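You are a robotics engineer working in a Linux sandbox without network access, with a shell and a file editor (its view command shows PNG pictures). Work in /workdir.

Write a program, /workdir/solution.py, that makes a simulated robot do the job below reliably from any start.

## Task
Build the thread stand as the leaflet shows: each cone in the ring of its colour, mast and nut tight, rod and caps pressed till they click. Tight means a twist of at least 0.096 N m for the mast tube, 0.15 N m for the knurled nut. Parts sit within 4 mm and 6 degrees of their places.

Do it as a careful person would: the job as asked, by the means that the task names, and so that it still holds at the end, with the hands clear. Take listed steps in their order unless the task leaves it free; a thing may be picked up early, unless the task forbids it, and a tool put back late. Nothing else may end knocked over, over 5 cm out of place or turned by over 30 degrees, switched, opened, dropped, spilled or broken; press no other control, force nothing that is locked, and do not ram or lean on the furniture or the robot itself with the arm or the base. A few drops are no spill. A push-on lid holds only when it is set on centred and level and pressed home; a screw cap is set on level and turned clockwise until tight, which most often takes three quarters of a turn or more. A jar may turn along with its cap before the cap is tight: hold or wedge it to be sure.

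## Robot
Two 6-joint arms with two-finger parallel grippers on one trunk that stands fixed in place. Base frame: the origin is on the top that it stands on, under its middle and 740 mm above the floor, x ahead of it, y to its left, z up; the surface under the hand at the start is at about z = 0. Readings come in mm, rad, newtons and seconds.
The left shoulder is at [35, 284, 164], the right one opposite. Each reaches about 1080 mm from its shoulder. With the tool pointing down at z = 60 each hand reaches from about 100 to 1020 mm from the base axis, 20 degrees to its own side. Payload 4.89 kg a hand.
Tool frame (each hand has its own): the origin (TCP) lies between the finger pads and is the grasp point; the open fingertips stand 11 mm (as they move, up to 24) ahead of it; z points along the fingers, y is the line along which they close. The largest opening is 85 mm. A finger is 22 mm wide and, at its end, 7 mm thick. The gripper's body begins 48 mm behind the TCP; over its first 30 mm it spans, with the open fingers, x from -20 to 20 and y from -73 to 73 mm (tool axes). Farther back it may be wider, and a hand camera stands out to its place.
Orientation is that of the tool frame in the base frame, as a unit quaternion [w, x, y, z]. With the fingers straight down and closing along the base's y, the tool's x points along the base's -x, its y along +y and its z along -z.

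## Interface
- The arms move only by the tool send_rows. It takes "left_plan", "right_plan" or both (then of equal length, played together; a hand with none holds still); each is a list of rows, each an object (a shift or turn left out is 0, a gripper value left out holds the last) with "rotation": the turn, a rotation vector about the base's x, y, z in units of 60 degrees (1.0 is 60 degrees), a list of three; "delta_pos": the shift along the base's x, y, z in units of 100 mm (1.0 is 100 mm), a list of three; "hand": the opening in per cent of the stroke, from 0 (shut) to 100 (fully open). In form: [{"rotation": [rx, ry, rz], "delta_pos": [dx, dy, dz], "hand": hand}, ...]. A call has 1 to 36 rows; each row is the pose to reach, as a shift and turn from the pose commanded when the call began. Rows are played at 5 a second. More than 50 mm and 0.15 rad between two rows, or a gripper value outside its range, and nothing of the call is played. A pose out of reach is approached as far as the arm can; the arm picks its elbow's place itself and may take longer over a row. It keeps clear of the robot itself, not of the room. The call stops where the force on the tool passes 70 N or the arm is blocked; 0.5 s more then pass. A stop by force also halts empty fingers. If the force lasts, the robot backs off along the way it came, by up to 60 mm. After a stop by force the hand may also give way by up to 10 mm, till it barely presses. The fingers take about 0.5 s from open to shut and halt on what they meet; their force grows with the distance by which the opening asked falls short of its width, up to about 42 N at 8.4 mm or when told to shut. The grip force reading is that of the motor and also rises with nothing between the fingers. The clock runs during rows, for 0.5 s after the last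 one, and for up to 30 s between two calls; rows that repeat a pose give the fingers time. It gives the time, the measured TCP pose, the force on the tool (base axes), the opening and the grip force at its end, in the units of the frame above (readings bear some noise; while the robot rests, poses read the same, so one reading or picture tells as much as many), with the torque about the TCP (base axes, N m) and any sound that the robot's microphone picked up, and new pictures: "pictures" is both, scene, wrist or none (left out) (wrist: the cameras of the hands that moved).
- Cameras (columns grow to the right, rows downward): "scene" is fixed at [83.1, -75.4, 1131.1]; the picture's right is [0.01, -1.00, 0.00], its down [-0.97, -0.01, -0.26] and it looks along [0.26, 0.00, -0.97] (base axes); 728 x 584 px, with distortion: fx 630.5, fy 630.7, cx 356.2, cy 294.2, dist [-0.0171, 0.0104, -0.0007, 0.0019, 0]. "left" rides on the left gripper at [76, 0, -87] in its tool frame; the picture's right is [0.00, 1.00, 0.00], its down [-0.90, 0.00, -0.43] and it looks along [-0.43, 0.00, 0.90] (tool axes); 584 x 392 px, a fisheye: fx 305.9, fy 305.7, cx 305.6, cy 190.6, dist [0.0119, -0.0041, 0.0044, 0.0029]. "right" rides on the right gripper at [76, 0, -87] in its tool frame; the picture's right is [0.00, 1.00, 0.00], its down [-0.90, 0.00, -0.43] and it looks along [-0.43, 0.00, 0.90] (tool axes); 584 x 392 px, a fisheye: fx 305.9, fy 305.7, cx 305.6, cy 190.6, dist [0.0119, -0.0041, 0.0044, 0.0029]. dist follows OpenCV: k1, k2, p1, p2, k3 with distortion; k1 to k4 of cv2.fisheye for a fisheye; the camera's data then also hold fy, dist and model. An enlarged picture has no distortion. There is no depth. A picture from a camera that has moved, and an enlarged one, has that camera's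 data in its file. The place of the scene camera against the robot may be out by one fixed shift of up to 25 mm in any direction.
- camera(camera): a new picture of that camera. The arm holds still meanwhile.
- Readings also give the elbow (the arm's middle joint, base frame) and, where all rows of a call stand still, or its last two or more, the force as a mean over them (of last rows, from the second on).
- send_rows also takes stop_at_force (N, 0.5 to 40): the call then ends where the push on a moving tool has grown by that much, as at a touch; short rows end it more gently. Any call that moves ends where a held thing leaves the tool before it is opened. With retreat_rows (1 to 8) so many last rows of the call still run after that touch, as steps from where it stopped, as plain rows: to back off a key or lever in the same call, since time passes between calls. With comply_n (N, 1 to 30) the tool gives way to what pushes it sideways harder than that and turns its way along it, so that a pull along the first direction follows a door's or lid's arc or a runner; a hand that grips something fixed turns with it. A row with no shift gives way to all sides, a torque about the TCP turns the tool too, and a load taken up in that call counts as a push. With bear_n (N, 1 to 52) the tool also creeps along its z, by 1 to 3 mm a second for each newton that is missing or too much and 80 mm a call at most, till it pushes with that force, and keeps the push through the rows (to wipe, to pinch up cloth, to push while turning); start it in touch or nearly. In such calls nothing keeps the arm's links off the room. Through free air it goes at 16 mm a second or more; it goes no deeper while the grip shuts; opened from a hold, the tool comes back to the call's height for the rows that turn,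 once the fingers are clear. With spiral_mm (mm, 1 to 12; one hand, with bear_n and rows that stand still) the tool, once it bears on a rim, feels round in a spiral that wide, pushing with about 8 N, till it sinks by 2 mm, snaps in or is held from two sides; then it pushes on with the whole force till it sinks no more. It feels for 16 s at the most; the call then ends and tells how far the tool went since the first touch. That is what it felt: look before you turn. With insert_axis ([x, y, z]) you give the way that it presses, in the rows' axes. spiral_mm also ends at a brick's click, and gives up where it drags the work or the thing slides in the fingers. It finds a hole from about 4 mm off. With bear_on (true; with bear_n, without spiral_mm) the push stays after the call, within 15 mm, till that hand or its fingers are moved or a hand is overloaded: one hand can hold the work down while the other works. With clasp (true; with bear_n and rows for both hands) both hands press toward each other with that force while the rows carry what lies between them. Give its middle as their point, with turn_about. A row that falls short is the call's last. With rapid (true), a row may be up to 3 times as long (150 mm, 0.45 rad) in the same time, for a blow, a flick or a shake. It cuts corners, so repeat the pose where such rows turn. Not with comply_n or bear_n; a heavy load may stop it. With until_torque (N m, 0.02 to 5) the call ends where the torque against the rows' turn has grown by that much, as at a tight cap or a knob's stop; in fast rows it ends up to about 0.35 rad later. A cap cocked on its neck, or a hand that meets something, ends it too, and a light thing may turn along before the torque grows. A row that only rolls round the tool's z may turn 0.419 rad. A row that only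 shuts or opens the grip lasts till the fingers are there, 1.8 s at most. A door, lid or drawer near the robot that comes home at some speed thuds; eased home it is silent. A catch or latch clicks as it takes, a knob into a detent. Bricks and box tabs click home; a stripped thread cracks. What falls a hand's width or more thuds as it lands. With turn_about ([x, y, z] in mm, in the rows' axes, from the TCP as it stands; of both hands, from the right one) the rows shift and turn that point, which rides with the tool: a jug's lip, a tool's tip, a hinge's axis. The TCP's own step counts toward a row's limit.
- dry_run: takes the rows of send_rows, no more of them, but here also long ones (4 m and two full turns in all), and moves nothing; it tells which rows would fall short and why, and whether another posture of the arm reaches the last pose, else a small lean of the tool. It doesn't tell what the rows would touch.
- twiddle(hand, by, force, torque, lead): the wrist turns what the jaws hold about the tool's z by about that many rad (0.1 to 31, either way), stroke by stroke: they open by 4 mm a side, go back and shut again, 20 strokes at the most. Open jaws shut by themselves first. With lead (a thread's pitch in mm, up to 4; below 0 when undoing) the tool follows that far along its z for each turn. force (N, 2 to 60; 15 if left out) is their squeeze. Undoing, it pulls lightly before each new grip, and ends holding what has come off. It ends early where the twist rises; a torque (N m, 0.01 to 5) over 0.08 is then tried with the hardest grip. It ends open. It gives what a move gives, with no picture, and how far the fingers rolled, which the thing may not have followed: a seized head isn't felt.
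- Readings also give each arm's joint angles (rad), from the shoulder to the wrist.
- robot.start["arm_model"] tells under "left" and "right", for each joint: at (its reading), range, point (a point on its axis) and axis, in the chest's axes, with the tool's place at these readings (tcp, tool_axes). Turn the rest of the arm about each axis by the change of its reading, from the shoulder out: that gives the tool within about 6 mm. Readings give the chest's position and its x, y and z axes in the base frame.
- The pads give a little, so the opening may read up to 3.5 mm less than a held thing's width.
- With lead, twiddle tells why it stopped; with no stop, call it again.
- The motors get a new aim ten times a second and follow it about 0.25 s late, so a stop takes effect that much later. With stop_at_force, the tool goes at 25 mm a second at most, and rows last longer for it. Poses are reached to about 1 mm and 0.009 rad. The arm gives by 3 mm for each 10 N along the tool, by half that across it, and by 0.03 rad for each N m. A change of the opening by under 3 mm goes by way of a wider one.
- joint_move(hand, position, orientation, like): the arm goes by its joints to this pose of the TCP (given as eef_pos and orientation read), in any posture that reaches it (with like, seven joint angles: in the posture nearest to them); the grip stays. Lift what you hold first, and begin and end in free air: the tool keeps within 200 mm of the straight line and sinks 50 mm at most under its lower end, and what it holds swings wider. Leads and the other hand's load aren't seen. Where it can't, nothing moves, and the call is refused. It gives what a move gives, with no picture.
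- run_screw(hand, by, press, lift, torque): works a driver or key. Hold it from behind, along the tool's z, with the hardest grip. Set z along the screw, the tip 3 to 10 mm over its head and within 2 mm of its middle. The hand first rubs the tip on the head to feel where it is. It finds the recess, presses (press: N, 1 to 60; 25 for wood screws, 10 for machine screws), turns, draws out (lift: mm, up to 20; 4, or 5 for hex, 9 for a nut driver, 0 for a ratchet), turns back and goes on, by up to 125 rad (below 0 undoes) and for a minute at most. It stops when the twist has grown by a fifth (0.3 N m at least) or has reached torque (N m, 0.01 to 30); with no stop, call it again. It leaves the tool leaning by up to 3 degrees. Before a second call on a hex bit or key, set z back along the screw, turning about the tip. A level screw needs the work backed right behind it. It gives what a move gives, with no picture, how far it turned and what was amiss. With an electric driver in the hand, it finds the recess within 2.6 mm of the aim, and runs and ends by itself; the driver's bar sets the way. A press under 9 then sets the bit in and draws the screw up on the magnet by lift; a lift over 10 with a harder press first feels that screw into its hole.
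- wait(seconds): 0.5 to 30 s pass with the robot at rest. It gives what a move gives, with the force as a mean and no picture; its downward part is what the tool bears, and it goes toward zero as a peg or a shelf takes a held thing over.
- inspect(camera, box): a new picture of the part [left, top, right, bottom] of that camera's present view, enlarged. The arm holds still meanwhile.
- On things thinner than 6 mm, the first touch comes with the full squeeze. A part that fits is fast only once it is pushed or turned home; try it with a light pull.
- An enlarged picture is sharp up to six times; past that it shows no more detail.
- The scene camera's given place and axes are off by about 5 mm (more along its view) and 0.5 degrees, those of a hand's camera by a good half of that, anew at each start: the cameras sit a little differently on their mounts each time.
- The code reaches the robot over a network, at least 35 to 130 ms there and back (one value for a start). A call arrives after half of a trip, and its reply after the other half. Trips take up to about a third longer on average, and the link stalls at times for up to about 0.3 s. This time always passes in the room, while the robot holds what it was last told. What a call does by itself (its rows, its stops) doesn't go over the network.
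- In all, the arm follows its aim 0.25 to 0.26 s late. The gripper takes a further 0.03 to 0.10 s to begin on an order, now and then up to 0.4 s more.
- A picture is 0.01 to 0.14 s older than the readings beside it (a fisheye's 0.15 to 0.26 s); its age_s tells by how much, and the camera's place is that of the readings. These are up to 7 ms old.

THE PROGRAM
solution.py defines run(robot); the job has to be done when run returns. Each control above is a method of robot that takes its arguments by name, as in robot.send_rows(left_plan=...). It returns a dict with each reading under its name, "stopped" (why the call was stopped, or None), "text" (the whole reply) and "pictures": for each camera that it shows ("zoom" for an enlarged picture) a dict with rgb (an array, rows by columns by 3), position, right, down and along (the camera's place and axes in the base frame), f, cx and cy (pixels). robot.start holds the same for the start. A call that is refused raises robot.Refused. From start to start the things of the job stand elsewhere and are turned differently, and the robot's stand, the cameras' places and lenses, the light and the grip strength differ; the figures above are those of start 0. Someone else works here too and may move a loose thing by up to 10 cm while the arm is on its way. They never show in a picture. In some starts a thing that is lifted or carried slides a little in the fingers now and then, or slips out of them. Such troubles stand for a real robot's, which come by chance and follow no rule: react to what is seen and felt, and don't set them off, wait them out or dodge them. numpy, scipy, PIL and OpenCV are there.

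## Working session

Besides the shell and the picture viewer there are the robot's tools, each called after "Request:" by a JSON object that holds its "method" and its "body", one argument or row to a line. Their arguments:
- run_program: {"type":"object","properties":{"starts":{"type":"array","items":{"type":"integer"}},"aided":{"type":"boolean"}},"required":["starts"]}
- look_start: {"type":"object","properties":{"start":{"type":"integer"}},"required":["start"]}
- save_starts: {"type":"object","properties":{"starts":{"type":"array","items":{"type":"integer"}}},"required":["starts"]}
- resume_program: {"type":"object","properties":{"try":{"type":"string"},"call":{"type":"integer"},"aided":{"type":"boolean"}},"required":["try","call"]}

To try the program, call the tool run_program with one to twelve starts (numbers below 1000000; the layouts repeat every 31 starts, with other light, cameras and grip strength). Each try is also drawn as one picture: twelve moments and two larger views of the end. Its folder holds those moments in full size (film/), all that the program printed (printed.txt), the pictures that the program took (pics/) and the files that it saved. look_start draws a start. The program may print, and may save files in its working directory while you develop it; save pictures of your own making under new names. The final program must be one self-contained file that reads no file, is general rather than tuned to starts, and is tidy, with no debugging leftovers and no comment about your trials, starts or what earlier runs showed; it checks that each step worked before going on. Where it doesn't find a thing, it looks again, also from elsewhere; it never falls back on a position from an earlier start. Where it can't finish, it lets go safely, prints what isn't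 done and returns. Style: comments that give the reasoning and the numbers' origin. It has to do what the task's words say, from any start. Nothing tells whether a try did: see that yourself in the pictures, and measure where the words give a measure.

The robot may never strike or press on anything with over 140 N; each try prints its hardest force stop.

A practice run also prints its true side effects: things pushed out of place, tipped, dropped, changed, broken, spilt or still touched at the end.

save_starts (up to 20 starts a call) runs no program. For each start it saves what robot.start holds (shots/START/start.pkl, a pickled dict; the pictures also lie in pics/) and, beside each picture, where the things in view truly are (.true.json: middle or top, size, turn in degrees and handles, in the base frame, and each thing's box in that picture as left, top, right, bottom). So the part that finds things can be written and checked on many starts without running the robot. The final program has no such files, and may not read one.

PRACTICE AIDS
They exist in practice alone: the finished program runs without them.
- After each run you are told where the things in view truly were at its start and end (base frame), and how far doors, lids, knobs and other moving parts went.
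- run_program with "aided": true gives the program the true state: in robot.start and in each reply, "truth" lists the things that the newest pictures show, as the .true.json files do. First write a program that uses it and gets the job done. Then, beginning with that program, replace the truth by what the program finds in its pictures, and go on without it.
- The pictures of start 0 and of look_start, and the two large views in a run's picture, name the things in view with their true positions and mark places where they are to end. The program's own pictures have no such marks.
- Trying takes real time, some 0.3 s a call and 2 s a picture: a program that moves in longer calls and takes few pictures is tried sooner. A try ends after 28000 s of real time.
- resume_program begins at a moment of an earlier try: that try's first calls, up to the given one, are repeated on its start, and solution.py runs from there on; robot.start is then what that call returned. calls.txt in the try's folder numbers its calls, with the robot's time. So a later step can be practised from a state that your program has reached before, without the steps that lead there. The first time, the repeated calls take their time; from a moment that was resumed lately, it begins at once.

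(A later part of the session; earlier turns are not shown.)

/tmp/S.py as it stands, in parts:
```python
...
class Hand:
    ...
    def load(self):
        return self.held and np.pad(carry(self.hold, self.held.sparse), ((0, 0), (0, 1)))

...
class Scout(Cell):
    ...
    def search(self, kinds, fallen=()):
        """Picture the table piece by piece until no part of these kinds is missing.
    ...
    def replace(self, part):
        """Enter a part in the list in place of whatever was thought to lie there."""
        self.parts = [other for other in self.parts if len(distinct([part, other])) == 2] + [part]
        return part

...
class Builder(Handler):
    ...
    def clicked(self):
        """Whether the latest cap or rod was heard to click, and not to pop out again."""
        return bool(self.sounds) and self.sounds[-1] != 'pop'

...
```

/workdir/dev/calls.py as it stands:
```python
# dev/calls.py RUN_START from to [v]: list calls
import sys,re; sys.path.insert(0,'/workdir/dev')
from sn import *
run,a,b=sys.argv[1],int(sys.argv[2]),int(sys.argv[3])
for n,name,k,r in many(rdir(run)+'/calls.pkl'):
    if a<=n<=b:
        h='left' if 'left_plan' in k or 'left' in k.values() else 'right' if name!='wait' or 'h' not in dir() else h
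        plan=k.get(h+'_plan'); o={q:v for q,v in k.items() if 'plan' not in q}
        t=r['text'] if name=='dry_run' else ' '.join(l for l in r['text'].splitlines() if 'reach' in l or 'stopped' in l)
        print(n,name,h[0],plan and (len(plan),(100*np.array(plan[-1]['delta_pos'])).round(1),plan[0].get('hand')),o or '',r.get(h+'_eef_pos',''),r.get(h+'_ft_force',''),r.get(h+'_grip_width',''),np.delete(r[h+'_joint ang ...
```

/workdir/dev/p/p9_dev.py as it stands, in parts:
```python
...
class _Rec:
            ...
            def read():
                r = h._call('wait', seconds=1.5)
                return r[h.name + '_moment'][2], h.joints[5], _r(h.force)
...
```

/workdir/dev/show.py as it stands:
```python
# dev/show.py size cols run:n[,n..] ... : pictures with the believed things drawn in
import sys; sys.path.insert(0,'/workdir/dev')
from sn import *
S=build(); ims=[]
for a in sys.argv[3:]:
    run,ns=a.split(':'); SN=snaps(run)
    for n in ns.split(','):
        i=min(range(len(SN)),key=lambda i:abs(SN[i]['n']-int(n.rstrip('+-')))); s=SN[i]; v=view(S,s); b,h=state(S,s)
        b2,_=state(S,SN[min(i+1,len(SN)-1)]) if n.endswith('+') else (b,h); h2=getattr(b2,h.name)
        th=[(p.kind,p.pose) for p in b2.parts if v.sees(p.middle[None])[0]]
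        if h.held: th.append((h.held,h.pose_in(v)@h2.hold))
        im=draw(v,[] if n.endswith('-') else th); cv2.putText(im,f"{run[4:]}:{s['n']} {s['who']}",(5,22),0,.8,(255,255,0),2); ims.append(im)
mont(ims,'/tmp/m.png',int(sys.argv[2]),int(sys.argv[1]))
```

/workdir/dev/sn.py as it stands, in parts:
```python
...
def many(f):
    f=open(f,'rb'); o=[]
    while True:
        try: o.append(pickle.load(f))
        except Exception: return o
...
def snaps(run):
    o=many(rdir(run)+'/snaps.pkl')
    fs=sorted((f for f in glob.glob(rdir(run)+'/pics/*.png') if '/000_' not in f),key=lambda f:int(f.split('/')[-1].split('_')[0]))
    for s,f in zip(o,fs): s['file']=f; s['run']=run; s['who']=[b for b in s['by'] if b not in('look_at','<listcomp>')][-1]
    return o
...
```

View /tmp/m.png

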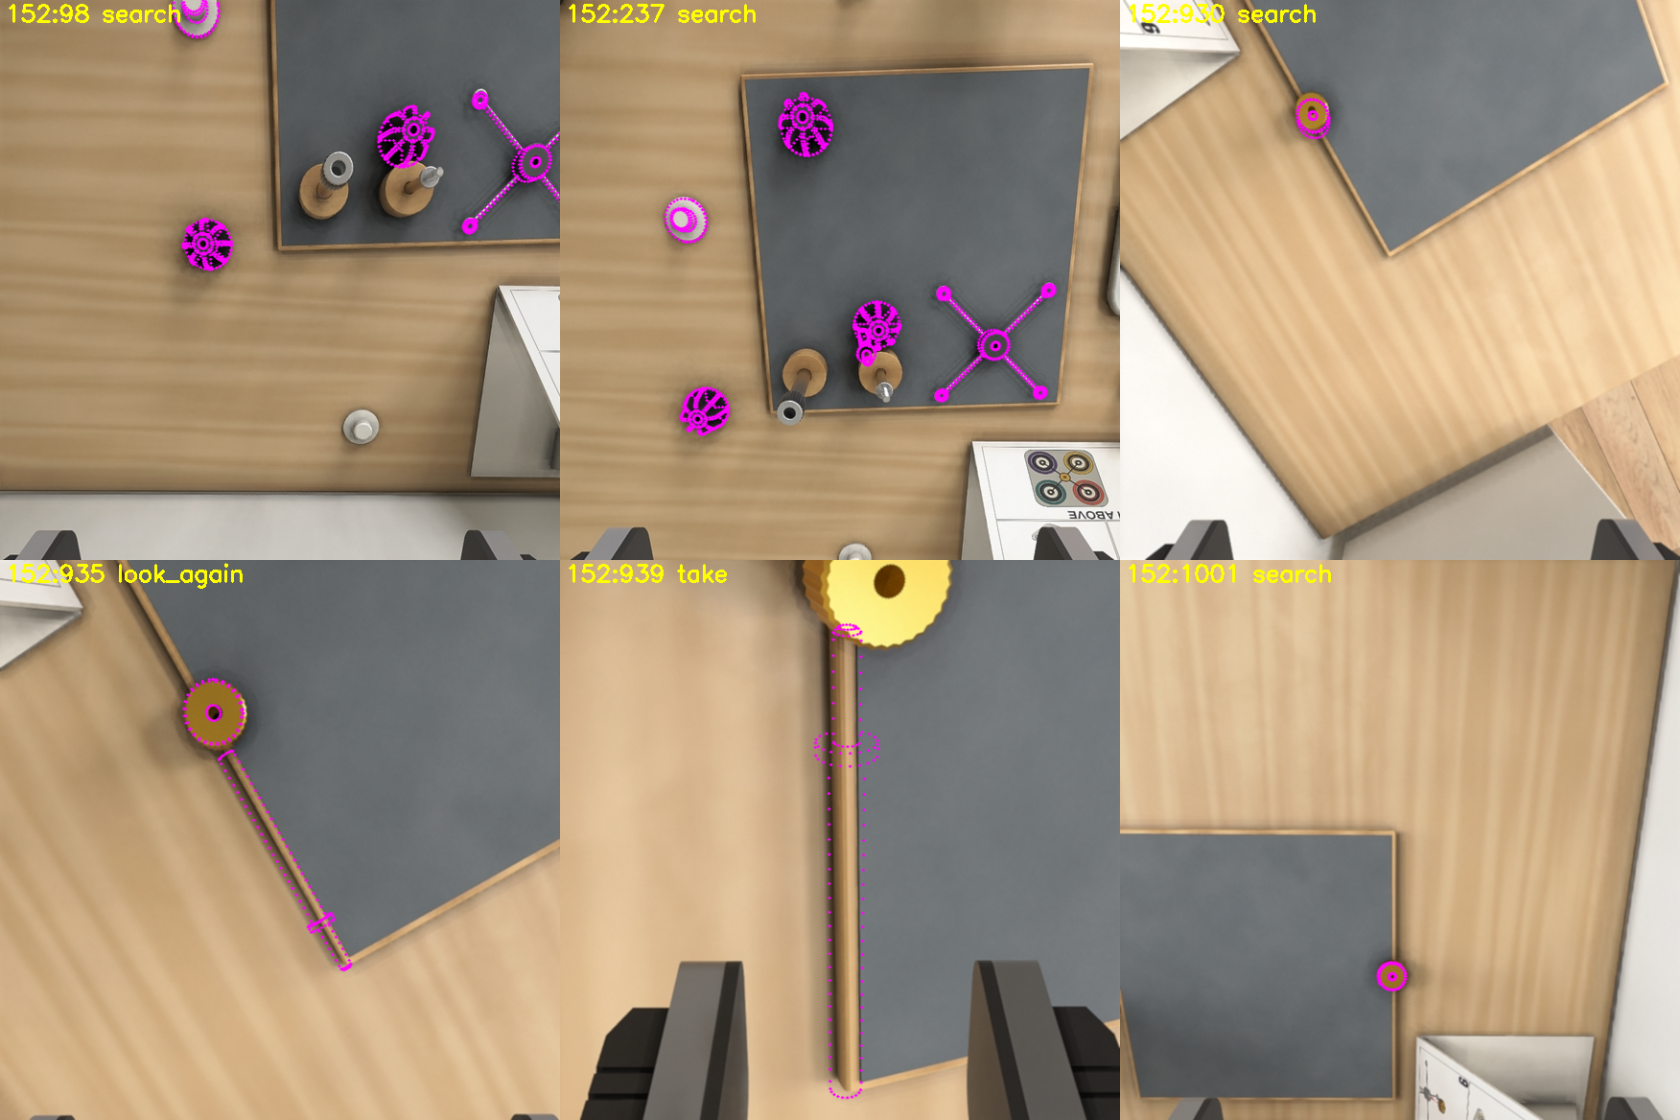

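```bash
cd /workdir
cat > /tmp/t.py <<'E'
import json,glob,collections
names=collections.Counter()
for n in range(31):
    seen={}
    for f in glob.glob(f'shots/{n}/pics/*.true.json'):
        j=json.load(open(f)); j=j if isinstance(j,list) else j.get('things',j)
        for t in j:
            names[t['name']]+=1
            if not any(w in t['name'] for w in ('pad','cone','cap','guide','nut','base')): seen[t['name'],tuple(t.get('centre',t.get('top',[0,0]))[:2])]=t.get('yaw')
    print(n,[(k[0][:14],[int(x) for x in k[1]],v) for k,v in sorted(seen.items())])
print(names)
E
python3 /tmp/t.py | cut -c1-200; for d in runs/02[1-8]_*; do [ -f $d/out.txt ] || continue; s=${d##*start}; b=$(grep find_bench $d/out.txt | tail -1 | sed -E 's/.*\[([-0-9.]+), ([-0-9.]+), .*/\1 \2/'); m=$(grep 'pin_down mast' $d/out.txt | head -1 | sed -E 's/.*mast\[([-0-9.]+), ([-0-9.]+), .*/\1 \2/'); echo "$((s%31)) $b $m"; done | awk 'NF==5{printf "%d:(%d,%d) d(%d,%d)\n",$1,$2,$3,$4-$2-100,$5-$3+395}' | sort -n -u -k1,1 | tr '\n' ' '
```

```text
0 []
1 []
2 []
3 []
4 []
5 []
6 []
7 []
8 []
9 []
10 []
11 []
12 []
13 []
14 []
15 []
16 []
17 []
18 []
19 []
20 []
21 []
22 []
23 []
24 []
25 []
26 []
27 []
28 []
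29 []
30 []
Counter({'thread cone': 372, 'cone holder': 366, 'felt pad': 363, 'spool cap': 201, 'thread stand base': 93, 'thread guide': 93})
0:(366,-69) d(2,-1) 1:(366,-171) d(2,0) 2:(366,132) d(2,-3) 3:(366,132) d(0,-1) 4:(366,-171) d(3,-1) 5:(369,81) d(1,0) 6:(366,30) d(1,1) 7:(318,-24) d(-1,4) 8:(369,30) d(-1,-1) 9:(366,-72) d(2,2) 10:(360,-174) d(10,1) 11:(369,129) d(1,2) 12:(369,27) d(-2,3) 13:(366,30) d(1,-1) 14:(366,129) d(2,0) 15:(366,132) d(3,-1) 16:(366,129) d(2,0) 17:(369,132) d(-1,-1) 18:(369,30) d(1,0) 19:(366,-72) d(2,1) 20:(366,-171) d(1,0) 21:(369,-171) d(-1,2) 22:(366,-168) d(1,-2) 23:(366,30) d(0,-1) 24:(366,-69) d(2,-1) 25:(366,-72) d(2,2) 26:(366,30) d(1,1) 27:(369,-171) d(-1,2) 28:(309,180) d(-2,31) 29:(318,27) d(1,2) 30:(366,132) d(1,-1) 
```

```bash
cd /workdir; sed -n '/mast slipped/,$p' runs/028_start137/out.txt | grep 'setback\|mast' | grep -v 'Stopped' | sed -E 's/(take_in) .*(mast\[[^;]*).*/\1 \2/' | uniq | cut -c1-110 | head -50
```

```text
setback: the mast slipped out of the fingers
[113 158s] take_in mast[423, -56, 14] t89 m0.67 (cpu 9)
[113 158s] plan_makeshift mast right c61 lean29 open28 direct=False MAKESHIFT (cpu 15)
[113 158s] plan_makeshift mast right c61 lean29 open27 direct=False MAKESHIFT (cpu 15)
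[113 158s] plan_makeshift mast right c59 lean29 open28 direct=False MAKESHIFT (cpu 14)
setback: the mast is no longer where it was
[123 203s] take_in mast[423, -53, 12] t89 m0.65 (cpu 8)
[123 203s] plan_makeshift mast right c81 lean29 open35 direct=False MAKESHIFT (cpu 17)
[123 203s] plan_makeshift mast right c78 lean29 open34 direct=False MAKESHIFT (cpu 18)
[123 203s] plan_makeshift mast right c79 lean29 open34 direct=False MAKESHIFT (cpu 18)
setback: the mast is no longer where it was
[132 249s] take_in mast[400, -58, 13] t89 m0.70
[132 249s] plan_makeshift mast right c66 lean29 open27 direct=False MAKESHIFT (cpu 16)
[132 249s] plan_makeshift mast right c68 lean29 open27 direct=False MAKESHIFT (cpu 16)
setback: the mast is no longer where it was
[141 296s] take_in mast[536, -134, 13] t89 m0.53
[149 318s] take_in mast[437, -409, 13] t89 m0.78 (cpu 7)
[149 318s] plan_makeshift mast right c40 lean16 open25 direct=False MAKESHIFT 
[153 336s] take_in mast[435, -408, 12] t90 m0.72 (cpu 5)
[153 336s] plan_makeshift mast right c45 lean21 open25 direct=False MAKESHIFT 
[157 346s] pin_down mast[434, -408, 10] t90 m0.58 d[-0.6, -0.0, -2.2] 
[157 346s] plan_makeshift mast right c48 lean14 open25 direct=False MAKESHIFT 
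setback: the fingers shut to 2 mm, not on the mast
[167 361s] plan_makeshift mast right c44 lean0 open25 direct=False MAKESHIFT 
[171 373s] take_in mast[435, -409, 13] t89 m0.72 (cpu 6)
[171 373s] plan_makeshift mast right c44 lean14 open31 direct=False MAKESHIFT 
setback: the mast has moved between two pictures
[176 386s] plan_makeshift mast right c44 lean16 open25 direct=False MAKESHIFT 
[181 399s] take_in mast[435, -409, 13] t89 m0.71 (cpu 5)
[181 399s] plan_makeshift mast right c46 lean0 open31 direct=False MAKESHIFT 
setback: the mast has moved between two pictures
[186 411s] plan_makeshift mast right c38 lean14 open25 direct=False MAKESHIFT 
[190 421s] take_in mast[435, -409, 11] t88 m0.74 (cpu 6)
[190 421s] plan_makeshift mast right c39 lean0 open25 direct=False MAKESHIFT 
[194 432s] pin_down mast[435, -409, 12] t91 m0.57 d[0.6, 0.1, 0.9] 
[194 432s] plan_makeshift mast right c39 lean0 open25 direct=False MAKESHIFT 
setback: the fingers shut to 3 mm, not on the mast
[202 445s] plan_makeshift mast right c39 lean0 open25 direct=False MAKESHIFT 
[206 454s] take_in mast[435, -408, 12] t92 m0.71 (cpu 5)
[206 454s] plan_makeshift mast right c46 lean0 open31 direct=False MAKESHIFT 
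[210 465s] pin_down mast[435, -408, 11] t91 m0.57 d[0.1, 0.0, -1.2] 
[210 465s] plan_makeshift mast right c48 lean14 open25 direct=False MAKESHIFT 
setback: the fingers shut to 3 mm, not on the mast
```

```bash
cd /workdir; python3 dev/calls.py 028_137 102 108 | cut -c1-130; python3 dev/show.py 560 3 028_137:113,118,132,141,153,157
```

```text
102 send_rows r (1, array([0., 0., 0.]), 13.294117647058824)  [468.1, -366.6, 157.4] [0.3, -0.1, 0.4] 17.5  
103 send_rows r (1, array([0., 0., 0.]), 0.0)  [468.1, -366.6, 157.4] [0.5, 0.5, 0.2] 17.5  
104 dry_run r (5, array([  0. ,   0. , 110.9]), None)      every row is in reach
105 send_rows r (7, array([  0. ,   0. , 110.9]), None)  [467.8, -367.3, 268.8] [-0.3, -1.2, -1.1] 17.0  
106 dry_run r (14, array([-31.5, 434.6,  44.1]), None)      every row is in reach
107 dry_run r (15, array([-31.5, 434.6,  44.1]), None)      every row is in reach
108 send_rows r (15, array([-31.5, 434.6,  44.1]), None)  [443.4, 57.5, 313.9] [0.2, -0.3, 0.9] 0.0  stopped in row 15 (right hand
```

View /tmp/m.png

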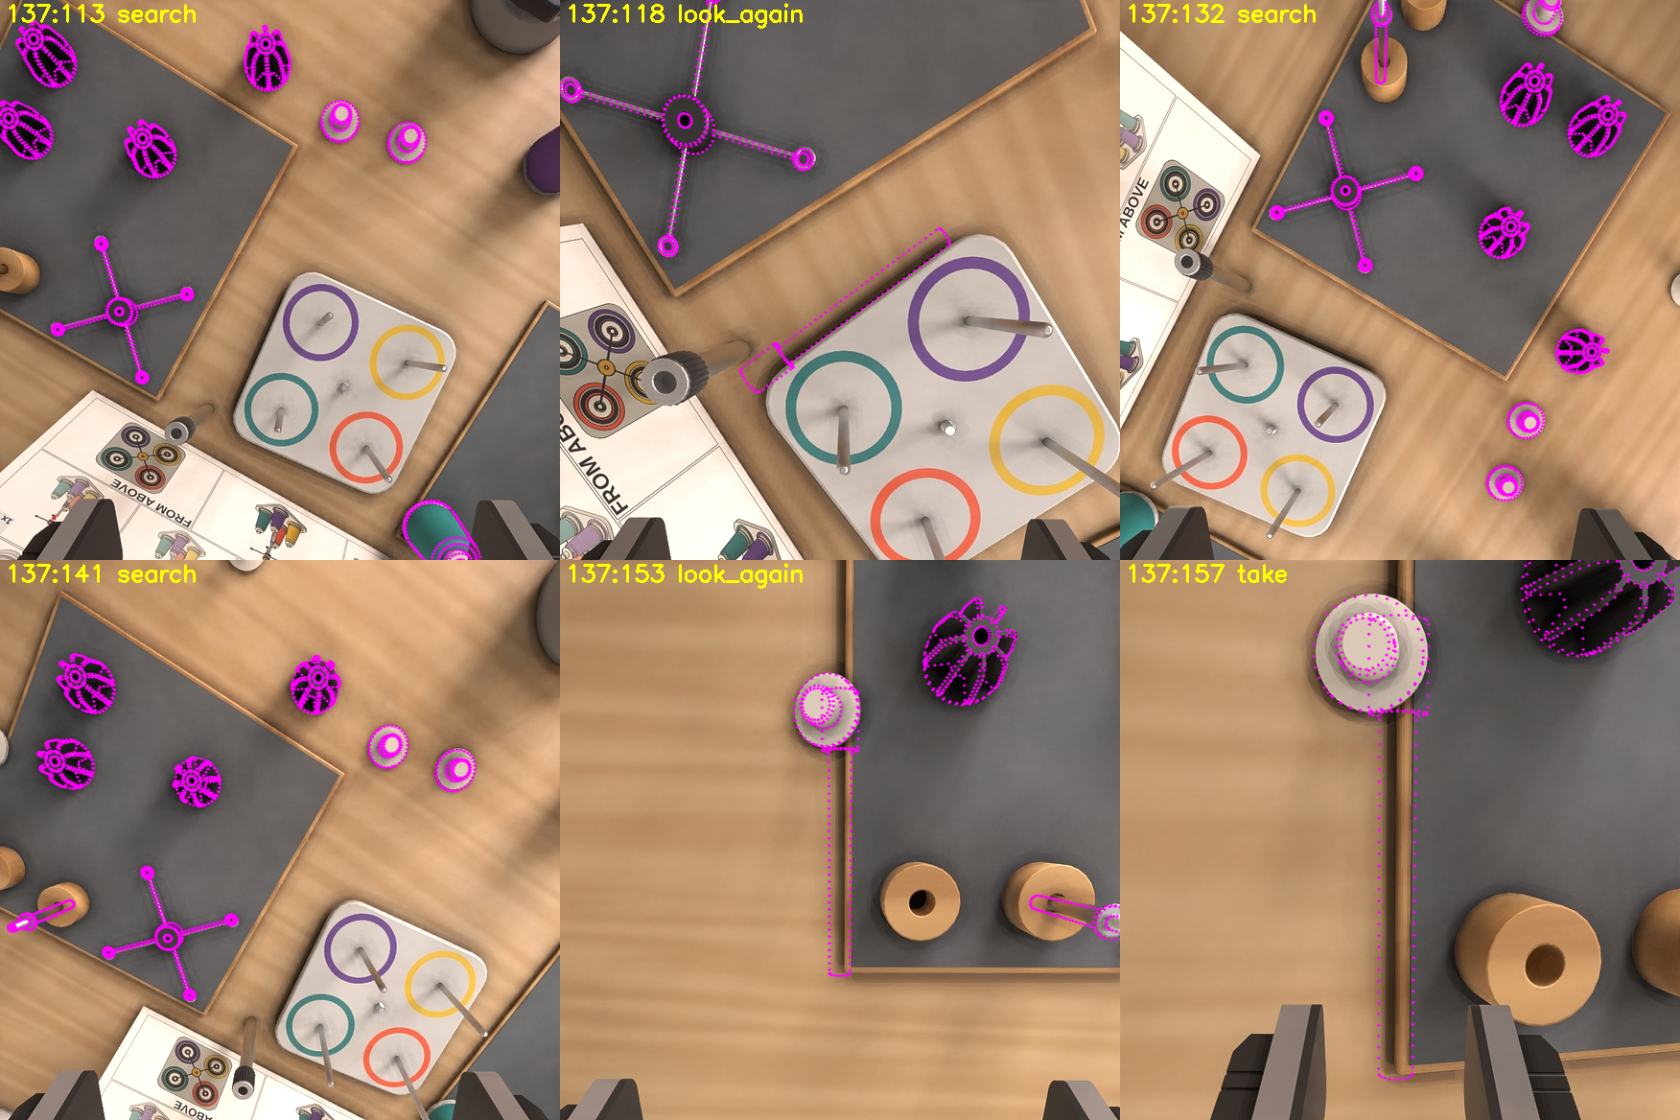

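```bash
cd /workdir; cat dev/sn.py | head -50; cat dev/droptest.py; cat > /tmp/d.py <<'E'
import sys,glob,os; sys.path.insert(0,'dev')
from sn import many
for d in sorted(glob.glob('runs/02[1-8]_*')):
    if not os.path.exists(d+'/snaps.pkl'): continue
    seen=[]
    for s in many(d+'/snaps.pkl'):
        for t in s['truth'] or []:
            if 'mast' in t['name'] and not any(h['held'] in('mast','rod') for h in s['hands'].values()):
                z=t['centre'][2]; nm=t['name'][5:]
                if (nm=='tube' and z in(82,83,84,90,91,92,95,96,97) and t['tilt']<5) or (nm=='rod' and (z in(68,69,70) or z>195) and t['tilt']<6): continue
                key=(nm,round(t['centre'][0]/8),round(t['centre'][1]/8))
                if not any(k[0]==nm and abs(k[1]-key[1])+abs(k[2]-key[2])<3 for k,_ in seen): seen.append((key,f"{s['n']}:{nm}{[int(v) for v in t['centre']]}t{t['tilt']:.0f}"))
    if seen: print(d[5:].replace('start',''),' '.join(x[1] for x in seen))
E
python3 /tmp/d.py
```

```text
# snapshots of whole-program runs: snaps(S,run) -> list of dicts with .view ; state(S,run,snap) -> Builder at that moment
import sys; sys.path.insert(0,'/workdir/dev')
from ds import *
def many(f):
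    f=open(f,'rb'); o=[]
    while True:
        try: o.append(pickle.load(f))
        except Exception: return o
def rdir(run): return run if run.startswith('/') else '/workdir/runs/'+run.replace('_','_start')
def snaps(run):
    o=many(rdir(run)+'/snaps.pkl')
    fs=sorted((f for f in glob.glob(rdir(run)+'/pics/*.png') if '/000_' not in f),key=lambda f:int(f.split('/')[-1].split('_')[0]))
    for s,f in zip(o,fs): s['file']=f; s['run']=run; s['who']=[b for b in s['by'] if b not in('look_at','<listcomp>')][-1]
    return o
def kinds(S): return {k.name:k for k in S.ORDER}
def view(S,s):
    v=S.View.__new__(S.View); v.__dict__.update(s['view']); v.file=s['file']
    v.rgb=cv2.imread(v.file)[...,::-1].copy(); return v
def state(S,s):
    class R:
        start=pickle.load(open(rdir(s['run'])+'/start.pkl','rb'))
        class Refused(Exception): pass
    b=S.Builder(R); K=kinds(S); b.left.readings.update(s['readings'])
    for h in b.hands: h.__dict__.update(s['hands'][h.name]); h.held=h.held and K[h.held]
    if s['bench']: b.bench=S.Bench(s['bench']['middle'][:2]); b.bench.__dict__.update(s['bench'])
    if s['stand']: b.bench.stand=S.Stand(s['stand'][0]); b.stand.colours=s['stand'][1]; b.stand.on_pins=[(K[k],p) for k,p in s['stand'][2]]
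    b.parts=[S.Part(K[k],p,m) for k,p,m in s['parts']]; b.to_do=[K[k] for k in s['to_do']] if 'to_do' in s else S.ORDER[s['done']:]
    return b,getattr(b,s['hand'])
def at(S,run,n):
    s=[s for s in snaps(run) if s['n']==n][0]; return (s,view(S,s),*state(S,s))
def draw(v,things,crop=None,k=1):
    im=cv2.resize(v.rgb,None,fx=k,fy=k,interpolation=cv2.INTER_CUBIC)
    for shape,pose in things:
        for p in (v.project(shape.edges(v,pose).points)+.5)*k-.5: cv2.circle(im,tuple(int(round(x*8)) for x in p),7,(255,0,255),-1,cv2.LINE_AA,3)
    if crop is not None:
        px=v.project(crop)*k; lo=np.maximum(px.min(0),0).astype(int); hi=px.max(0).astype(int); im=im[lo[1]:hi[1],lo[0]:hi[0]]
    return im
def P(p): return f'{p.kind.name}{p.middle.round().astype(int).tolist()} t{np.degrees(np.arccos(min(1,p.pose[2,2]))):.0f} m{p.merit:.2f}'


def _inject(robot):
    pass


def _true(word):
    return [(t['centre'], t['yaw'], t['tilt']) for t in _G['truth'] or [] if word in t['name']]


_MAX_SETBACKS, _MAX_WALL = 999, _WALL + 500


def _run(robot):
    t0 = _time.time()
    b = Builder(robot)
    rng = np.random.default_rng(int(robot.start['left_eef_pos'][0]))
    b.persist(b.survey, b.persist(b.look_round))
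    untouched = []
    choose = Scout.choose

    def chosen(s, kind):
        first = choose(s, kind)
        rest = [p for p in s.parts if p.kind is kind and all(norm(p.middle - m) > 9 for m in untouched)]
        return max(rest, key=lambda p: p.merit) if rest else first
    Scout.choose = chosen

    def get(kind):
        hand = next((hand for hand in b.hands if hand.held), None)
        if hand:
            b.set_down(hand)
        hand = b.fetch(kind)
        b.measure_hold(hand)
        seating = b.replan(b.plan_seating, hand, b.obstacles())
        if not seating:
            raise Trouble('no seating')
        return hand, seating

    def drop(h, seating):
        play = Hand.play

        def played(h, poses, opening=None, **k):
            count = int(rng.integers(2, max(3, min(len(poses), 9))))
            rows = h._rows(poses[:count])
            rows[-2]['hand'] = float(min(100, 100 * (h.width + 22) / WIDEST))
            h._call('send_rows', **{h.name + '_plan': rows})
            h.aim = poses[count - 1]
            _log('TEST DROP', h.held.name.split()[-1], _r(h.foot))
            return play(h, h.aim[None], 0)
        Hand.play = played
        try:
            b.travel(h, seating.hover)
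        except Trouble:
            pass
        Hand.play = play
        b.recover()

    plan = [(MAST, 1)] + [_PLAN[i] for i in rng.permutation(len(_PLAN))]
    for kind, count in plan:
        untouched[:] = []
        try:
            for n in range(count + 1):
                if _time.time() - t0 > _WALL:
                    return
                if n == count and kind in (MAST, ROD):
                    if kind is ROD and (MAST, 4) not in b.stand.on_pins:
                        break
                    b.persist(b.add, kind)
                    b.under_way = None
                    _log('RESULT', kind.name, 'seated', b.setbacks)
                    break
                hand, seating = b.persist(get, kind)
                if n:
                    _log('RESULT', kind.name, 'ok', b.setbacks)
                else:
                    untouched[:] = [p.middle for p in b.parts if p.kind is kind]
                if n < count:
                    drop(hand, seating)
        except Trouble as trouble:
            _log('RESULT', kind.name, 'FAILED', trouble)
            if b.under_way:
                b.forget()
```

```bash
cd /workdir; cat > /tmp/d.py <<'E'
import sys,glob,os,re; sys.path.insert(0,'dev')
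from sn import many
for s in many('runs/028_start137/snaps.pkl'):
    if s['n'] in (95,99,118,132): print(s['n'],[(t['name'],t['centre']) for t in s['truth'] or []][:16])
for d in sorted(glob.glob('runs/02[1-8]_*')):
    if not os.path.exists(d+'/out.txt'): continue
    L=open(d+'/out.txt').read().split('\n')
    for i,l in enumerate(L):
        m=re.search(r'TEST DROP (mast|rod)|the (mast|rod) slipped',l)
        if m and not (m[2] and any('TEST DROP' in x for x in L[i-4:i])):
            k=m[1] or m[2]; sb=0; last=None
            for x in L[i+1:]:
                sb+=x.startswith('setback')
                q=re.search(r'^\[(\d+).*pin_down ('+k+r'\[.*m[\d.]+)',x)
                if q: last=q[1]+' '+q[2]
                if 'close_on '+k in x: print(d[5:].replace('start',''),last,'setbacks',sb); break
            else: print(d[5:].replace('start',''),k,'NEVER',last,sb)
E
python3 /tmp/d.py; sed -n 1,140p dev/p/p2a_shapes.py
```

```text
118 [('thread stand base', [401.0, 42.0, 71.0]), ('felt pad', [373.0, 338.0, 14.0]), ('cone holder', [345.0, -343.0, 27.0]), ('thread cone', [494.0, 517.0, 50.0]), ('felt pad', [601.0, 343.0, 6.0]), ('cone holder', [300.0, -232.0, 27.0]), ('thread cone', [484.0, 199.0, 58.0]), ('felt pad', [187.0, 253.0, 6.0]), ('cone holder', [174.0, -178.0, 19.0]), ('thread cone', [283.0, 484.0, 55.0]), ('felt pad', [192.0, 469.0, 6.0]), ('cone holder', [276.0, -352.0, 27.0]), ('thread cone', [112.0, 108.0, 50.0]), ('thread guide', [447.0, -188.0, 16.0]), ('spool cap', [165.0, -26.0, 9.0]), ('spool cap', [369.0, -417.0, 14.0])]
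132 [('thread stand base', [401.0, 42.0, 71.0]), ('felt pad', [373.0, 338.0, 14.0]), ('cone holder', [345.0, -343.0, 27.0]), ('thread cone', [494.0, 517.0, 50.0]), ('felt pad', [601.0, 343.0, 6.0]), ('cone holder', [300.0, -232.0, 27.0]), ('thread cone', [484.0, 199.0, 58.0]), ('felt pad', [187.0, 253.0, 6.0]), ('cone holder', [174.0, -178.0, 19.0]), ('thread cone', [283.0, 484.0, 55.0]), ('felt pad', [192.0, 469.0, 6.0]), ('cone holder', [276.0, -352.0, 27.0]), ('thread cone', [112.0, 108.0, 50.0]), ('thread guide', [447.0, -188.0, 16.0]), ('spool cap', [165.0, -26.0, 9.0]), ('spool cap', [369.0, -417.0, 14.0])]
023_60 879 rod[417, -296, 70] t0 m0.89 setbacks 0
024_63 mast NEVER None 9
024_64 rod NEVER None 4
024_73 rod NEVER None 9
024_88 mast NEVER None 9
026_105 196 mast[558, -236, 9] t88 m0.71 setbacks 1
026_105 878 rod[473, -99, 8] t96 m0.78 setbacks 0
026_105 932 rod[226, -103, 10] t95 m0.79 setbacks 0
026_110 167 mast[470, -264, 82] t0 m0.88 setbacks 0
026_110 rod NEVER 671 rod[529, -102, 5] t87 m0.82 12
026_96 133 mast[441, -305, 9] t82 m0.87 setbacks 0
026_96 rod NEVER 484 rod[438, -302, 11] t88 m0.81 13
026_99 144 mast[370, -114, 9] t94 m0.83 setbacks 0
026_99 1189 rod[394, -57, 9] t91 m0.86 setbacks 0
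026_99 1215 rod[382, -22, 7] t89 m0.84 setbacks 0
026_99 1239 rod[381, -21, 5] t86 m0.74 setbacks 0
026_99 1313 rod[389, 1, 8] t91 m0.77 setbacks 1
027_126 876 rod[468, -197, 69] t0 m0.87 setbacks 0
027_133 184 mast[405, -522, 11] t90 m0.68 setbacks 1
028_137 mast NEVER 210 mast[435, -408, 11] t91 m0.57 8
028_139 159 mast[306, 183, 23] t91 m0.82 setbacks 0
028_139 191 mast[290, 187, 22] t92 m0.86 setbacks 0
# ------------------------------------------------------------------- the things
# All sizes were measured in calibrated close-ups, to about 0.3 mm for the parts
# and 5 mm for the furniture. A part's own frame has z along its axis, from its foot.

Edges = namedtuple('Edges', 'points normals lengths outer paint')


def turned(profile):
    """Corners of a convex piece turned from a profile of (radius, height)."""
    ring = circle(4 * int(4 + max(profile)[0] / 4))
    return np.concatenate([radius * ring + UP * height for radius, height in profile])


def all_round(corners, count):
    return [corners @ about(2, 2 * np.pi * k / count).T for k in range(count)]


class Shape:
    """What a thing looks like: convex pieces, and circles drawn on them, sampled along their edges.

    `painted` lists the pieces that have the thing's telling colour. `circles` holds
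    (centre, radius, +1 facing up or -1 down, +1 if that colour is inside or -1 outside).
    """

    girth_doubt = 1e-4

    def __init__(self, pieces, circles, painted):
        self.planes, self.painted, rows = [], list(painted), []
        for index, corners in enumerate(pieces):
            hull = ConvexHull(corners)
            self.planes.append(np.unique(hull.equations.round(7), axis=0))
            for (face, corner), other in np.ndenumerate(hull.neighbors):
                normals = hull.equations[[face, other], :3]
                if face < other and normals[0] @ normals[1] < 0.9999:
                    a, b = corners[np.delete(hull.simplices[face], corner)]
                    count = int(norm(b - a) / 4) + 1
                    rows += [(*(a + (k + 0.5) / count * (b - a)), *((b - a) / count), *normals.ravel(), index, 0)
                             for k in range(count)]
        for centre, radius, facing, paint in circles:
            ring = circle(int(16 + radius))
            rows += [(*(centre + radius * out), *np.cross(UP, out) * 2 * np.pi * radius / len(ring),
                      *UP * facing, *UP * facing, -1, paint) for out in ring]
        self.points, self.steps, self.face, self.other_face, rest = np.split(np.array(rows), (3, 6, 9, 12), 1)
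        self.piece, self.paint = rest.astype(int).T
        self.sharp = ((self.face * self.other_face).sum(1) < 0.75) | (self.piece < 0)
        self.middle = (self.points.min(0) + self.points.max(0)) / 2 * UP
        self.span = norm(self.points - self.middle).max()

    def edges(self, view, pose):
        """The edges that the view should show of the thing at a pose.

        `normals` stand square to the edge and to the line of sight, `lengths` are foreshortened, `outer`
        marks the silhouette. `paint` is +1 where the colour ends along the normal, -1 where it begins.
        """
        sight = (view.eye - pose[:3, 3]) @ pose[:3, :3] - self.points
        front, other_front = (self.face * sight).sum(1) > 0, (self.other_face * sight).sum(1) > 0
        use = (front != other_front) | (front & self.sharp)
        rim, points, sight, piece = (front != other_front)[use], self.points[use], unit(sight[use]), self.piece[use]
        shown, outer, on_paint = np.ones_like(rim), rim.copy(), np.zeros_like(rim)
        for index, planes in enumerate(self.planes):
            slopes = sight @ planes[:, :3].T
            cuts = -(points @ planes[:, :3].T + planes[:, 3] + 0.02) / np.where(slopes == 0, 1e-9, slopes)
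            enter, leave = np.where(slopes < 0, cuts, -np.inf).max(1), np.where(slopes < 0, np.inf, cuts).min(1)
            crossed = (enter < leave) & (piece != index)
            shown &= ~(crossed & (leave > 0.1))
            outer &= ~crossed
            on_paint |= crossed & (index in self.painted)
        normals = np.cross(self.steps[use], sight)
        normals *= np.where(rim & ((normals * (self.face + self.other_face)[use]).sum(1) < 0), -1, 1)[:, None]
        paint = rim * (np.isin(piece, self.painted).astype(int) - on_paint) + self.paint[use]
        edges = Edges(carry(pose, points), unit(normals) @ pose[:3, :3].T, norm(normals), outer, paint)
        return pick_edges(edges, shown)


def pick_edges(edges, which):
    return Edges(*(column[which] for column in edges))


class Kind(Shape):
    """A sort of part: turned sections (the first `coloured` of them in its colour), a bore, ribs or wire arms.

    `fallen` lists the tilts, other than upright, at which it comes to rest.
    """

    def __init__(self, name, colour, sections, bore, fallen, coloured=9, ribs=(), arms=()):
        self.name, self.colour, self.bore, self.fallen = name, colour, bore, fallen
        self.height = max(height for section in sections for _, height in section)
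        self.sections = list(sections)
        self.wires = [(a + UP * 8, b + UP * 8) for a, b in arms]
        self.period = np.pi / 4 if ribs else np.pi / 2 if arms else None
        pieces = [turned(section) for section in sections]
        circles = [(UP * self.height, bore, 1, 0), (UP * 0, bore, -1, 0)] if bore else []
        if ribs:
            pieces += all_round(np.array([(r, y, z) for r, z in ribs for y in (-1.1, 1.1)]
                                         + [(7, y, z) for _, z in (ribs[0], ribs[-1]) for y in (-1.1, 1.1)]), 8)
            self.sections.append(ribs)
        painted = range(len(pieces))[:coloured + 8 * bool(ribs)]
        for root, eye in self.wires:
            wire = turned([(1.2, 0), (1.2, norm(eye - root) - 5)]) @ swing(UP, unit(eye - root)).T + root
            pieces += [wire, turned([(5.6, -0.4), (5.6, 0.4)]) + eye]
            circles += [(eye + UP * 0.4 * facing, 3.2, facing, 0) for facing in (1, -1)]
        super().__init__(pieces, circles, painted)
        self.radius = max(radius for section in self.sections for radius, _ in section)
        self.sprawl = norm(self.points[:, :2]).max()
        self.girth_doubt = 0.3 / self.sprawl
        self.sparse = self.points[np.unique(np.rint(self.points / 10), axis=0, return_index=True)[1]]
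        self.spot = UP * np.mean([height for section in sections[:coloured or 9] for _, height in section])

    def resting(self, place, tilt=0.0, heading=0.0):
        """Its pose with its middle over a place on a level surface."""
        axes = about(2, heading) @ about(1, tilt)
        return frame(place - axes @ self.middle * [1, 1, 0] - UP * (self.points @ axes[2]).min(), axes)


SPINDLES = 48.0 * np.array([[1, 1, 0], [-1, 1, 0], [-1, -1, 0], [1, -1, 0]])
BASE_TOP, RING_TOP, STUD_TOP, SPINDLE_TOP = 16.0, 16.4, 30.0, 142.0
RING_RADII = 31.0, 37.8
COLOURS = 'red', 'teal', 'yellow', 'purple'

MAST = Kind('mast', None, [[(9.5, 122), (9.5, 148), (9.15, 150)], [(6, 0), (6, 122)]], 4.1, [1.55], coloured=0)
PAD = Kind('pad', 'white', [[(27, 0), (28, 1), (28, 11), (27, 12)]], 3.8, [1.57])
HOLDER = Kind('holder', 'black', [[(21, 0), (21, 3)], [(8, 3), (8, 38)]], 3.8, [1.75, 3.14],
              ribs=[(21, 3), (21, 11), (16.8, 34), (13, 38)])
CONES = {colour: Kind(colour + ' cone', colour, [[(25, 4), (28, 7), (21.5, 88), (17, 92)], [(28, 0), (28, 4)],
                                                  [(11.7, 92), (11.7, 100)]], 6.0, [1.65], coloured=1)
         for colour in COLOURS}
CAP = Kind('cap', 'white', [[(18, 0), (18, 3)], [(9, 3), (9, 17.2), (7.5, 18.7)]], 0.0, [2.13, 3.14])
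ROD = Kind('rod', None, [[(4, 0), (4, 93)], [(7, 93), (7, 96)], [(3, 96), (3, 121), (2, 122)]], 0.0, [1.54],
           coloured=0)
GUIDE = Kind('guide', None, [[(12, 0), (13, 1), (13, 15), (12, 16)]], 3.6, [], coloured=0,
             arms=[(12.5 * unit(eye), eye) for eye in SPINDLES])
NUT = Kind('nut', 'yellow', [[(13.9, 4), (13.9, 15.2), (13.1, 16)], [(8, 0), (8, 4)]], 3.3, [1.57, 3.14])
BASE = Shape([turned([(3, BASE_TOP), (3, SPINDLE_TOP - 1.5), (1.6, SPINDLE_TOP)]) + place for place in SPINDLES],
             [(place + UP * RING_TOP, radius, 1, paint)
              for place in SPINDLES for radius, paint in zip(RING_RADII, (-1, 1))], [])
SPINDLE_TIP = Shape([turned([(3, -14), (3, -1.5), (1.6, 0)])], [], [])
RINGS = SPINDLES[:, None] + np.mean(RING_RADII) * circle(24) + UP * (RING_TOP + 1)

ORDER = [MAST] + 4 * [PAD] + 4 * [HOLDER] + list(CONES.values()) + 4 * [CAP] + [ROD, GUIDE, NUT]
```

```bash
cd /workdir; cat dev/p/p3a_view.py dev/p/p3b_fit.py; sed -n 140,205p dev/p/p2a_shapes.py
```

```text
# --------------------------------------------------------------------- pictures

def level_grid(middle, half, cell, z):
    xs, ys = [centre + np.arange(-reach, reach + cell / 2, cell) for centre, reach in zip(middle, half)]
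    return np.stack(np.broadcast_arrays(xs[:, None], ys, float(z)), -1)


class View:
    """One picture of a hand camera, with the camera's place and what the arms hide."""

    def __init__(self, picture, correction, balls):
        self.rgb = np.asarray(picture['rgb'], np.uint8)
        self.size = np.array(self.rgb.shape[1::-1])
        self.focal = np.array([picture['f'], picture.get('fy', picture['f'])], float)
        self.centre = np.array([picture['cx'], picture['cy']], float)
        self.fisheye = list(picture['dist']) if picture.get('model') == 'fisheye' else None
        axes = np.array([picture['right'], picture['down'], picture['along']], float).T
        self.given = frame(picture['position'], rotation(turn_of(axes)))
        self.balls = balls
        self.correct(correction)

    def correct(self, correction):
        """Apply the mount's error: a shift and a turn in the camera's own axes."""
        pose = self.given @ frame(correction[:3], rotation(correction[3:]))
        self.eye, self.axes = pose[:3, 3], pose[:3, :3]

    def _bend(self, angle):
        return np.polyval(self.fisheye[::-1] + [1], angle ** 2)

    def project(self, points):
        local = (np.asarray(points, float) - self.eye) @ self.axes
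        if self.fisheye is None:
            return self.centre + self.focal * local[..., :2] / np.maximum(local[..., 2:], 1)
        angle = np.arctan2(norm(local[..., :2]), local[..., 2])
        return self.centre + self.focal * unit(local[..., :2]) * (angle * self._bend(angle))[..., None]

    def rays(self, pixels):
        flat = (np.asarray(pixels, float) - self.centre) / self.focal
        if self.fisheye is not None:
            angle = norm(flat)
            for _ in range(3):
                angle = norm(flat) / self._bend(angle)
            flat = unit(flat) * np.tan(angle)[..., None]
        return unit(np.concatenate([flat, np.ones_like(flat[..., :1])], -1)) @ self.axes.T

    def on_level(self, pixels, z):
        """Where the pixels' rays meet the level z."""
        rays = self.rays(pixels)
        return self.eye + rays * (z - self.eye[2]) / np.minimum(rays[..., 2:], -1e-3)

    def scale(self, point):
        """Pixels per mm at a point."""
        return self.focal[0] / norm(point - self.eye)

    def sees(self, points, border=3):
        pixels = self.project(points)
        inside = ((pixels > border) & (pixels < self.size - 1 - border)).all(-1)
        inside[inside] = ~behind(self.balls, self.eye, points[inside])
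        return inside

    def sample(self, pixels):
        """Colours between the pixels."""
        pixels = np.clip(pixels, 0, self.size - 1.001)
        x, y = np.moveaxis(pixels.astype(int), -1, 0)
        across, down = np.moveaxis(pixels % 1, -1, 0)[..., None].astype(np.float32)
        upper, lower = [(1 - across) * self.rgb[row, x] + across * self.rgb[row, x + 1] for row in (y, y + 1)]
        return (1 - down) * upper + down * lower

    def colours(self, points):
        return self.sample(self.project(points))

    def plan(self, middle, half, cell, z):
        """The level z as a map, rows along x and columns along y: its points, their colours, which are in sight."""
        grid = level_grid(middle, half, cell, z)
        every = max(1, int(8 / cell))
        seen = cv2.resize(self.sees(grid[::every, ::every]).astype(np.float32), grid.shape[1::-1])
        return grid, self.colours(grid), seen > 0.99


# ------------------------------------------------------ fitting shapes to pictures

# Weights of log red, green and blue that set each colour off from the wood and
# the grey trays. Differences of logs do not depend on exposure or colour cast.
TELLING = {'white': (-0.5, 0, 1.5), 'black': (0, -1, 0), 'red': (1, -1, 0), 'teal': (-1, 1, 0),
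           'purple': (0.5, -1.5, 1), 'yellow': (0, 1, -1)}


def log_colours(rgb):
    return np.log(np.asarray(rgb, np.float32) + 12)  # the offset tames the grain in the dark


def likeness(rgb, colour):
    """Grows with the likeness to a colour; for 'ring', to any strong colour."""
    if colour == 'ring':
        return np.minimum(norm(np.diff(log_colours(rgb))), 0.7)
    return log_colours(rgb) @ np.float32(TELLING[colour])


def colour_name(rgb):
    """Name a colour by its red-green and yellow-blue balance; wood lies near (0.2, 0.35)."""
    red, green, blue = log_colours(rgb)
    reddish, yellowish = red - green, green - blue
    if reddish < -0.3:
        return 'teal'
    if yellowish < -0.22 and reddish > 0.1:
        return 'purple'
    if reddish > 0.42 and yellowish < 1.15 * reddish:
        return 'red'
    if yellowish > 0.42 + 0.9 * max(reddish, 0):
        return 'yellow'
    return 'wood' if reddish + yellowish > 0.4 else 'grey'


def edge_peaks(view, edges, reach, colour=None):
    """Places (mm along the normals) and contrasts of the picture's edges near the model's.

    With a colour, only edges at which that colour ends as in the model count.
    """
    spacing = max(0.5 / view.scale(edges.points[0]), reach / 12)
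    count = int(reach / spacing) + 5
    offsets = np.arange(-count, count + 1) * spacing
    pixels = view.project(edges.points)
    steps = view.project(edges.points + edges.normals) - pixels
    colours = view.sample(pixels[:, None] + offsets[:, None] * steps[:, None])
    if colour:
        contrast = -4 * ndimage.gaussian_filter1d(likeness(colours, colour) * edges.paint[:, None], 1.6, 1, order=1)
    else:
        slopes = ndimage.gaussian_filter1d(colours, 1.6, 1, order=1)
        contrast = 4 * norm(slopes) / norm(colours.mean(1) + 30)[:, None]
    before, here, after = contrast[:, :-2], contrast[:, 1:-1], contrast[:, 2:]
    peak = (here > before) & (here >= after) & (here > 0)
    between = peak * (after - before) / np.maximum(4 * here - 2 * before - 2 * after, 1e-9)
    return offsets[1:-1] + spacing * between, here * peak


def fit(shape, views, pose, reaches, prior, doubt, colour=None, calibrate=None, solids=()):
    """Move a pose until the shape's edges lie on those of the pictures.

    Edges are sought within each of the `reaches` in turn. The pose is drawn
    towards `prior`; `doubt` gives that pose's uncertainty along and about its
    own axes. The girth is left a little free, or 0.1 mm of error in it would pass for
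    some mm of distance. With `calibrate`, a hand's camera correction is fitted as well.
    """
    firmness = 1 / np.r_[doubt, shape.girth_doubt, [5.0] * 3, [0.01] * 3][:13 if calibrate else 7]
    for reach in reaches:
        middle, axes, batches = carry(pose, shape.middle)[0], prior[:3, :3], []
        for view in views:
            edges = shape.edges(view, pose)
            whole = edges.lengths[edges.paint != 0].sum() if colour else edges.lengths.sum()
            edges = pick_edges(edges, view.sees(edges.points) & ((edges.paint != 0) | (not colour))
                               & ~hidden_by(solids, view.eye, edges.points))
            if len(edges.points) < 4:
                continue
            swelling = ((edges.points - middle) @ pose[:3, :2] * (edges.normals @ pose[:3, :2])).sum(1)
            slopes = [edges.normals @ axes, np.cross(edges.points - middle, edges.normals) @ axes, swelling[:, None]]
            if calibrate:
                slopes += [-edges.normals @ view.axes, np.cross(view.eye - edges.points, edges.normals) @ view.axes]
            places, contrasts = edge_peaks(view, edges, reach, colour)
            # Errors of neighbouring samples go together: a picture counts as 40 measurements.
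            noise = 0.08 + 0.3 / view.scale(middle) + reach / 25
            strengths = contrasts ** 2 / (contrasts ** 2 + (0.3 if colour else 0.1) ** 2)
            batches.append((np.hstack(slopes), places, strengths, 40 * edges.lengths / whole / noise ** 2, noise))
        astray = np.r_[(middle - carry(prior, shape.middle)[0]) @ axes, turn_of(pose[:3, :3] @ axes.T) @ axes,
                       0, calibrate.correction if calibrate else []]
        step = np.zeros(len(firmness))
        for width in reach * np.array([0.6, 0.45, 0.3]):
            normal, pull = np.diag(firmness ** 2), -firmness ** 2 * astray
            for slopes, places, strengths, weights, noise in batches:
                merits = strengths / (1 + ((places - (slopes @ step)[:, None]) / max(width, 2 * noise)) ** 2) ** 2
                best = np.arange(len(places)), merits.argmax(1)
                weighted = slopes.T * weights * merits[best]
                normal, pull = normal + weighted @ slopes, pull + weighted @ places[best]
            step = np.linalg.solve(normal, pull)
        pose = frame(middle + axes @ step[:3], rotation(axes @ step[3:6])) @ shifted(pose, -middle)
        if calibrate:
            calibrate.correction = calibrate.correction + step[7:]
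            for view in views:
                view.correct(calibrate.correction)
    return pose


def hidden_by(solids, eye, points):
    """Which points lie behind one of the solids."""
    hidden = np.zeros(len(points), bool)
    for solid in solids:
        hidden |= solid.cuts(points + 3 * unit(eye - points), eye)
    return hidden


def support(shape, view, pose, solids=()):
    """The share of the edges in sight that the picture bears out, and the share that is in sight."""
    edges = shape.edges(view, pose)
    weights = edges.lengths * np.where(edges.outer, 1, 0.3)
    seen = view.sees(edges.points) & ~hidden_by(solids, view.eye, edges.points)
    if seen.sum() < 4:
        return 0.0, 0.0
    slack = 0.35 + 0.7 / view.scale(edges.points[0])
    places, contrasts = edge_peaks(view, pick_edges(edges, seen), 2 * slack)
    found = (np.clip(contrasts / 0.04 - 0.6, 0, 1) * np.clip(1.5 - np.abs(places) / slack, 0, 1)).max(1)
    return weights[seen] @ found / weights[seen].sum(), weights[seen].sum() / weights.sum()


def outline_match(kind, view, pose):
    """The share of the coloured outline that lies within 2 mm of one in the picture."""
    edges = kind.edges(view, pose)
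    edges = pick_edges(edges, (edges.paint != 0) & view.sees(edges.points))
    if len(edges.points) < 4:
        return 0.0
    places, contrasts = edge_peaks(view, edges, 4, kind.colour)
    return np.average((np.minimum(contrasts / 0.2, 1) * np.clip(1.5 - np.abs(places) / 2, 0, 1)).max(1),
                      weights=edges.lengths)



# Heights over the table: the top of the pin (or tube) that takes a part, the
# part's foot where it first meets resistance, and its foot when it is home.
Seat = namedtuple('Seat', 'pin touch home')
SEATS = {MAST: Seat(STUD_TOP, 21.0, BASE_TOP), PAD: Seat(SPINDLE_TOP, BASE_TOP, BASE_TOP),
         **{kind: Seat(SPINDLE_TOP, 28.0, 28.0) for kind in (HOLDER, *CONES.values())},
         CAP: Seat(SPINDLE_TOP, 130.0, 128.4), ROD: Seat(166.0, 142.0, 141.0),
         GUIDE: Seat(263.0, 237.0, 237.0), NUT: Seat(263.0, 259.0, 253.0)}


class Part:
    """A part at a pose; its merit tells how well the pictures bore that out."""

    def __init__(self, kind, pose, merit=1.0):
        self.kind, self.pose, self.merit = kind, pose, merit
        self.middle, self.points = carry(pose, kind.middle)[0], carry(pose, kind.sparse)
        self.in_block = kind in (MAST, ROD) and pose[2, 2] > 0.9
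        rods = [(UP * section[0][1], UP * section[-1][1], max(section)[0]) for section in kind.sections]
        for root, eye in kind.wires:
            rods += [(root, eye, 1.5), (eye - UP, eye + UP, 6)]
        self.solids = [Solid.rod(*carry(pose, np.array([a, b])), radius) for a, b, radius in rods]

    def distance(self, points):
        return min(solid.distance(points).min() for solid in self.solids)


class Stand:
    """The base and what is on its pins. A place is the number of a spindle, or CENTRE."""

    CENTRE, HALF = 4, 92.0

    def __init__(self, pose):
        self.pose = pose
        self.colours = None  # of the rings, spindle by spindle
        self.on_pins = []  # (kind, place)

    def at(self, place, height):
        return self.pose @ frame(np.vstack([SPINDLES, 0 * UP])[place] + UP * height)

    def part(self, kind, place):
        return Part(kind, self.at(place, SEATS[kind].home))

    def free_places(self, kind):
        if kind in CONES.values():
            places = [self.colours.index(kind.colour)]
        else:
            places = range(4) if SEATS[kind].pin == SPINDLE_TOP else [self.CENTRE]
        return [place for place in places if (kind, place) not in self.on_pins]

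    def top(self):
        return max([SPINDLE_TOP] + [SEATS[kind].home + kind.height for kind, _ in self.on_pins])

    def plate(self):
        return Solid(self.at(self.CENTRE, BASE_TOP / 2), (self.HALF, self.HALF, BASE_TOP / 2))

    def uprights(self, without=None):
        solids = [Solid.rod(self.at(place, BASE_TOP)[:3, 3], self.at(place, top)[:3, 3], radius)
                  for place, (top, radius) in enumerate(4 * [(SPINDLE_TOP, 2.9)] + [(STUD_TOP, 4)])]
        return solids + [solid for entry in self.on_pins if entry != without for solid in self.part(*entry).solids]

    def claims(self, part):
        """Whether a seemingly loose part is really one on a pin, or the white inside of a ring."""
        pins = carry(self.pose, SPINDLES[:, None] + np.outer(np.arange(BASE_TOP, SPINDLE_TOP, 2), UP))
        return part.distance(pins) < -4 or any(solid.distance(part.middle) < 3 for solid in self.uprights())
```

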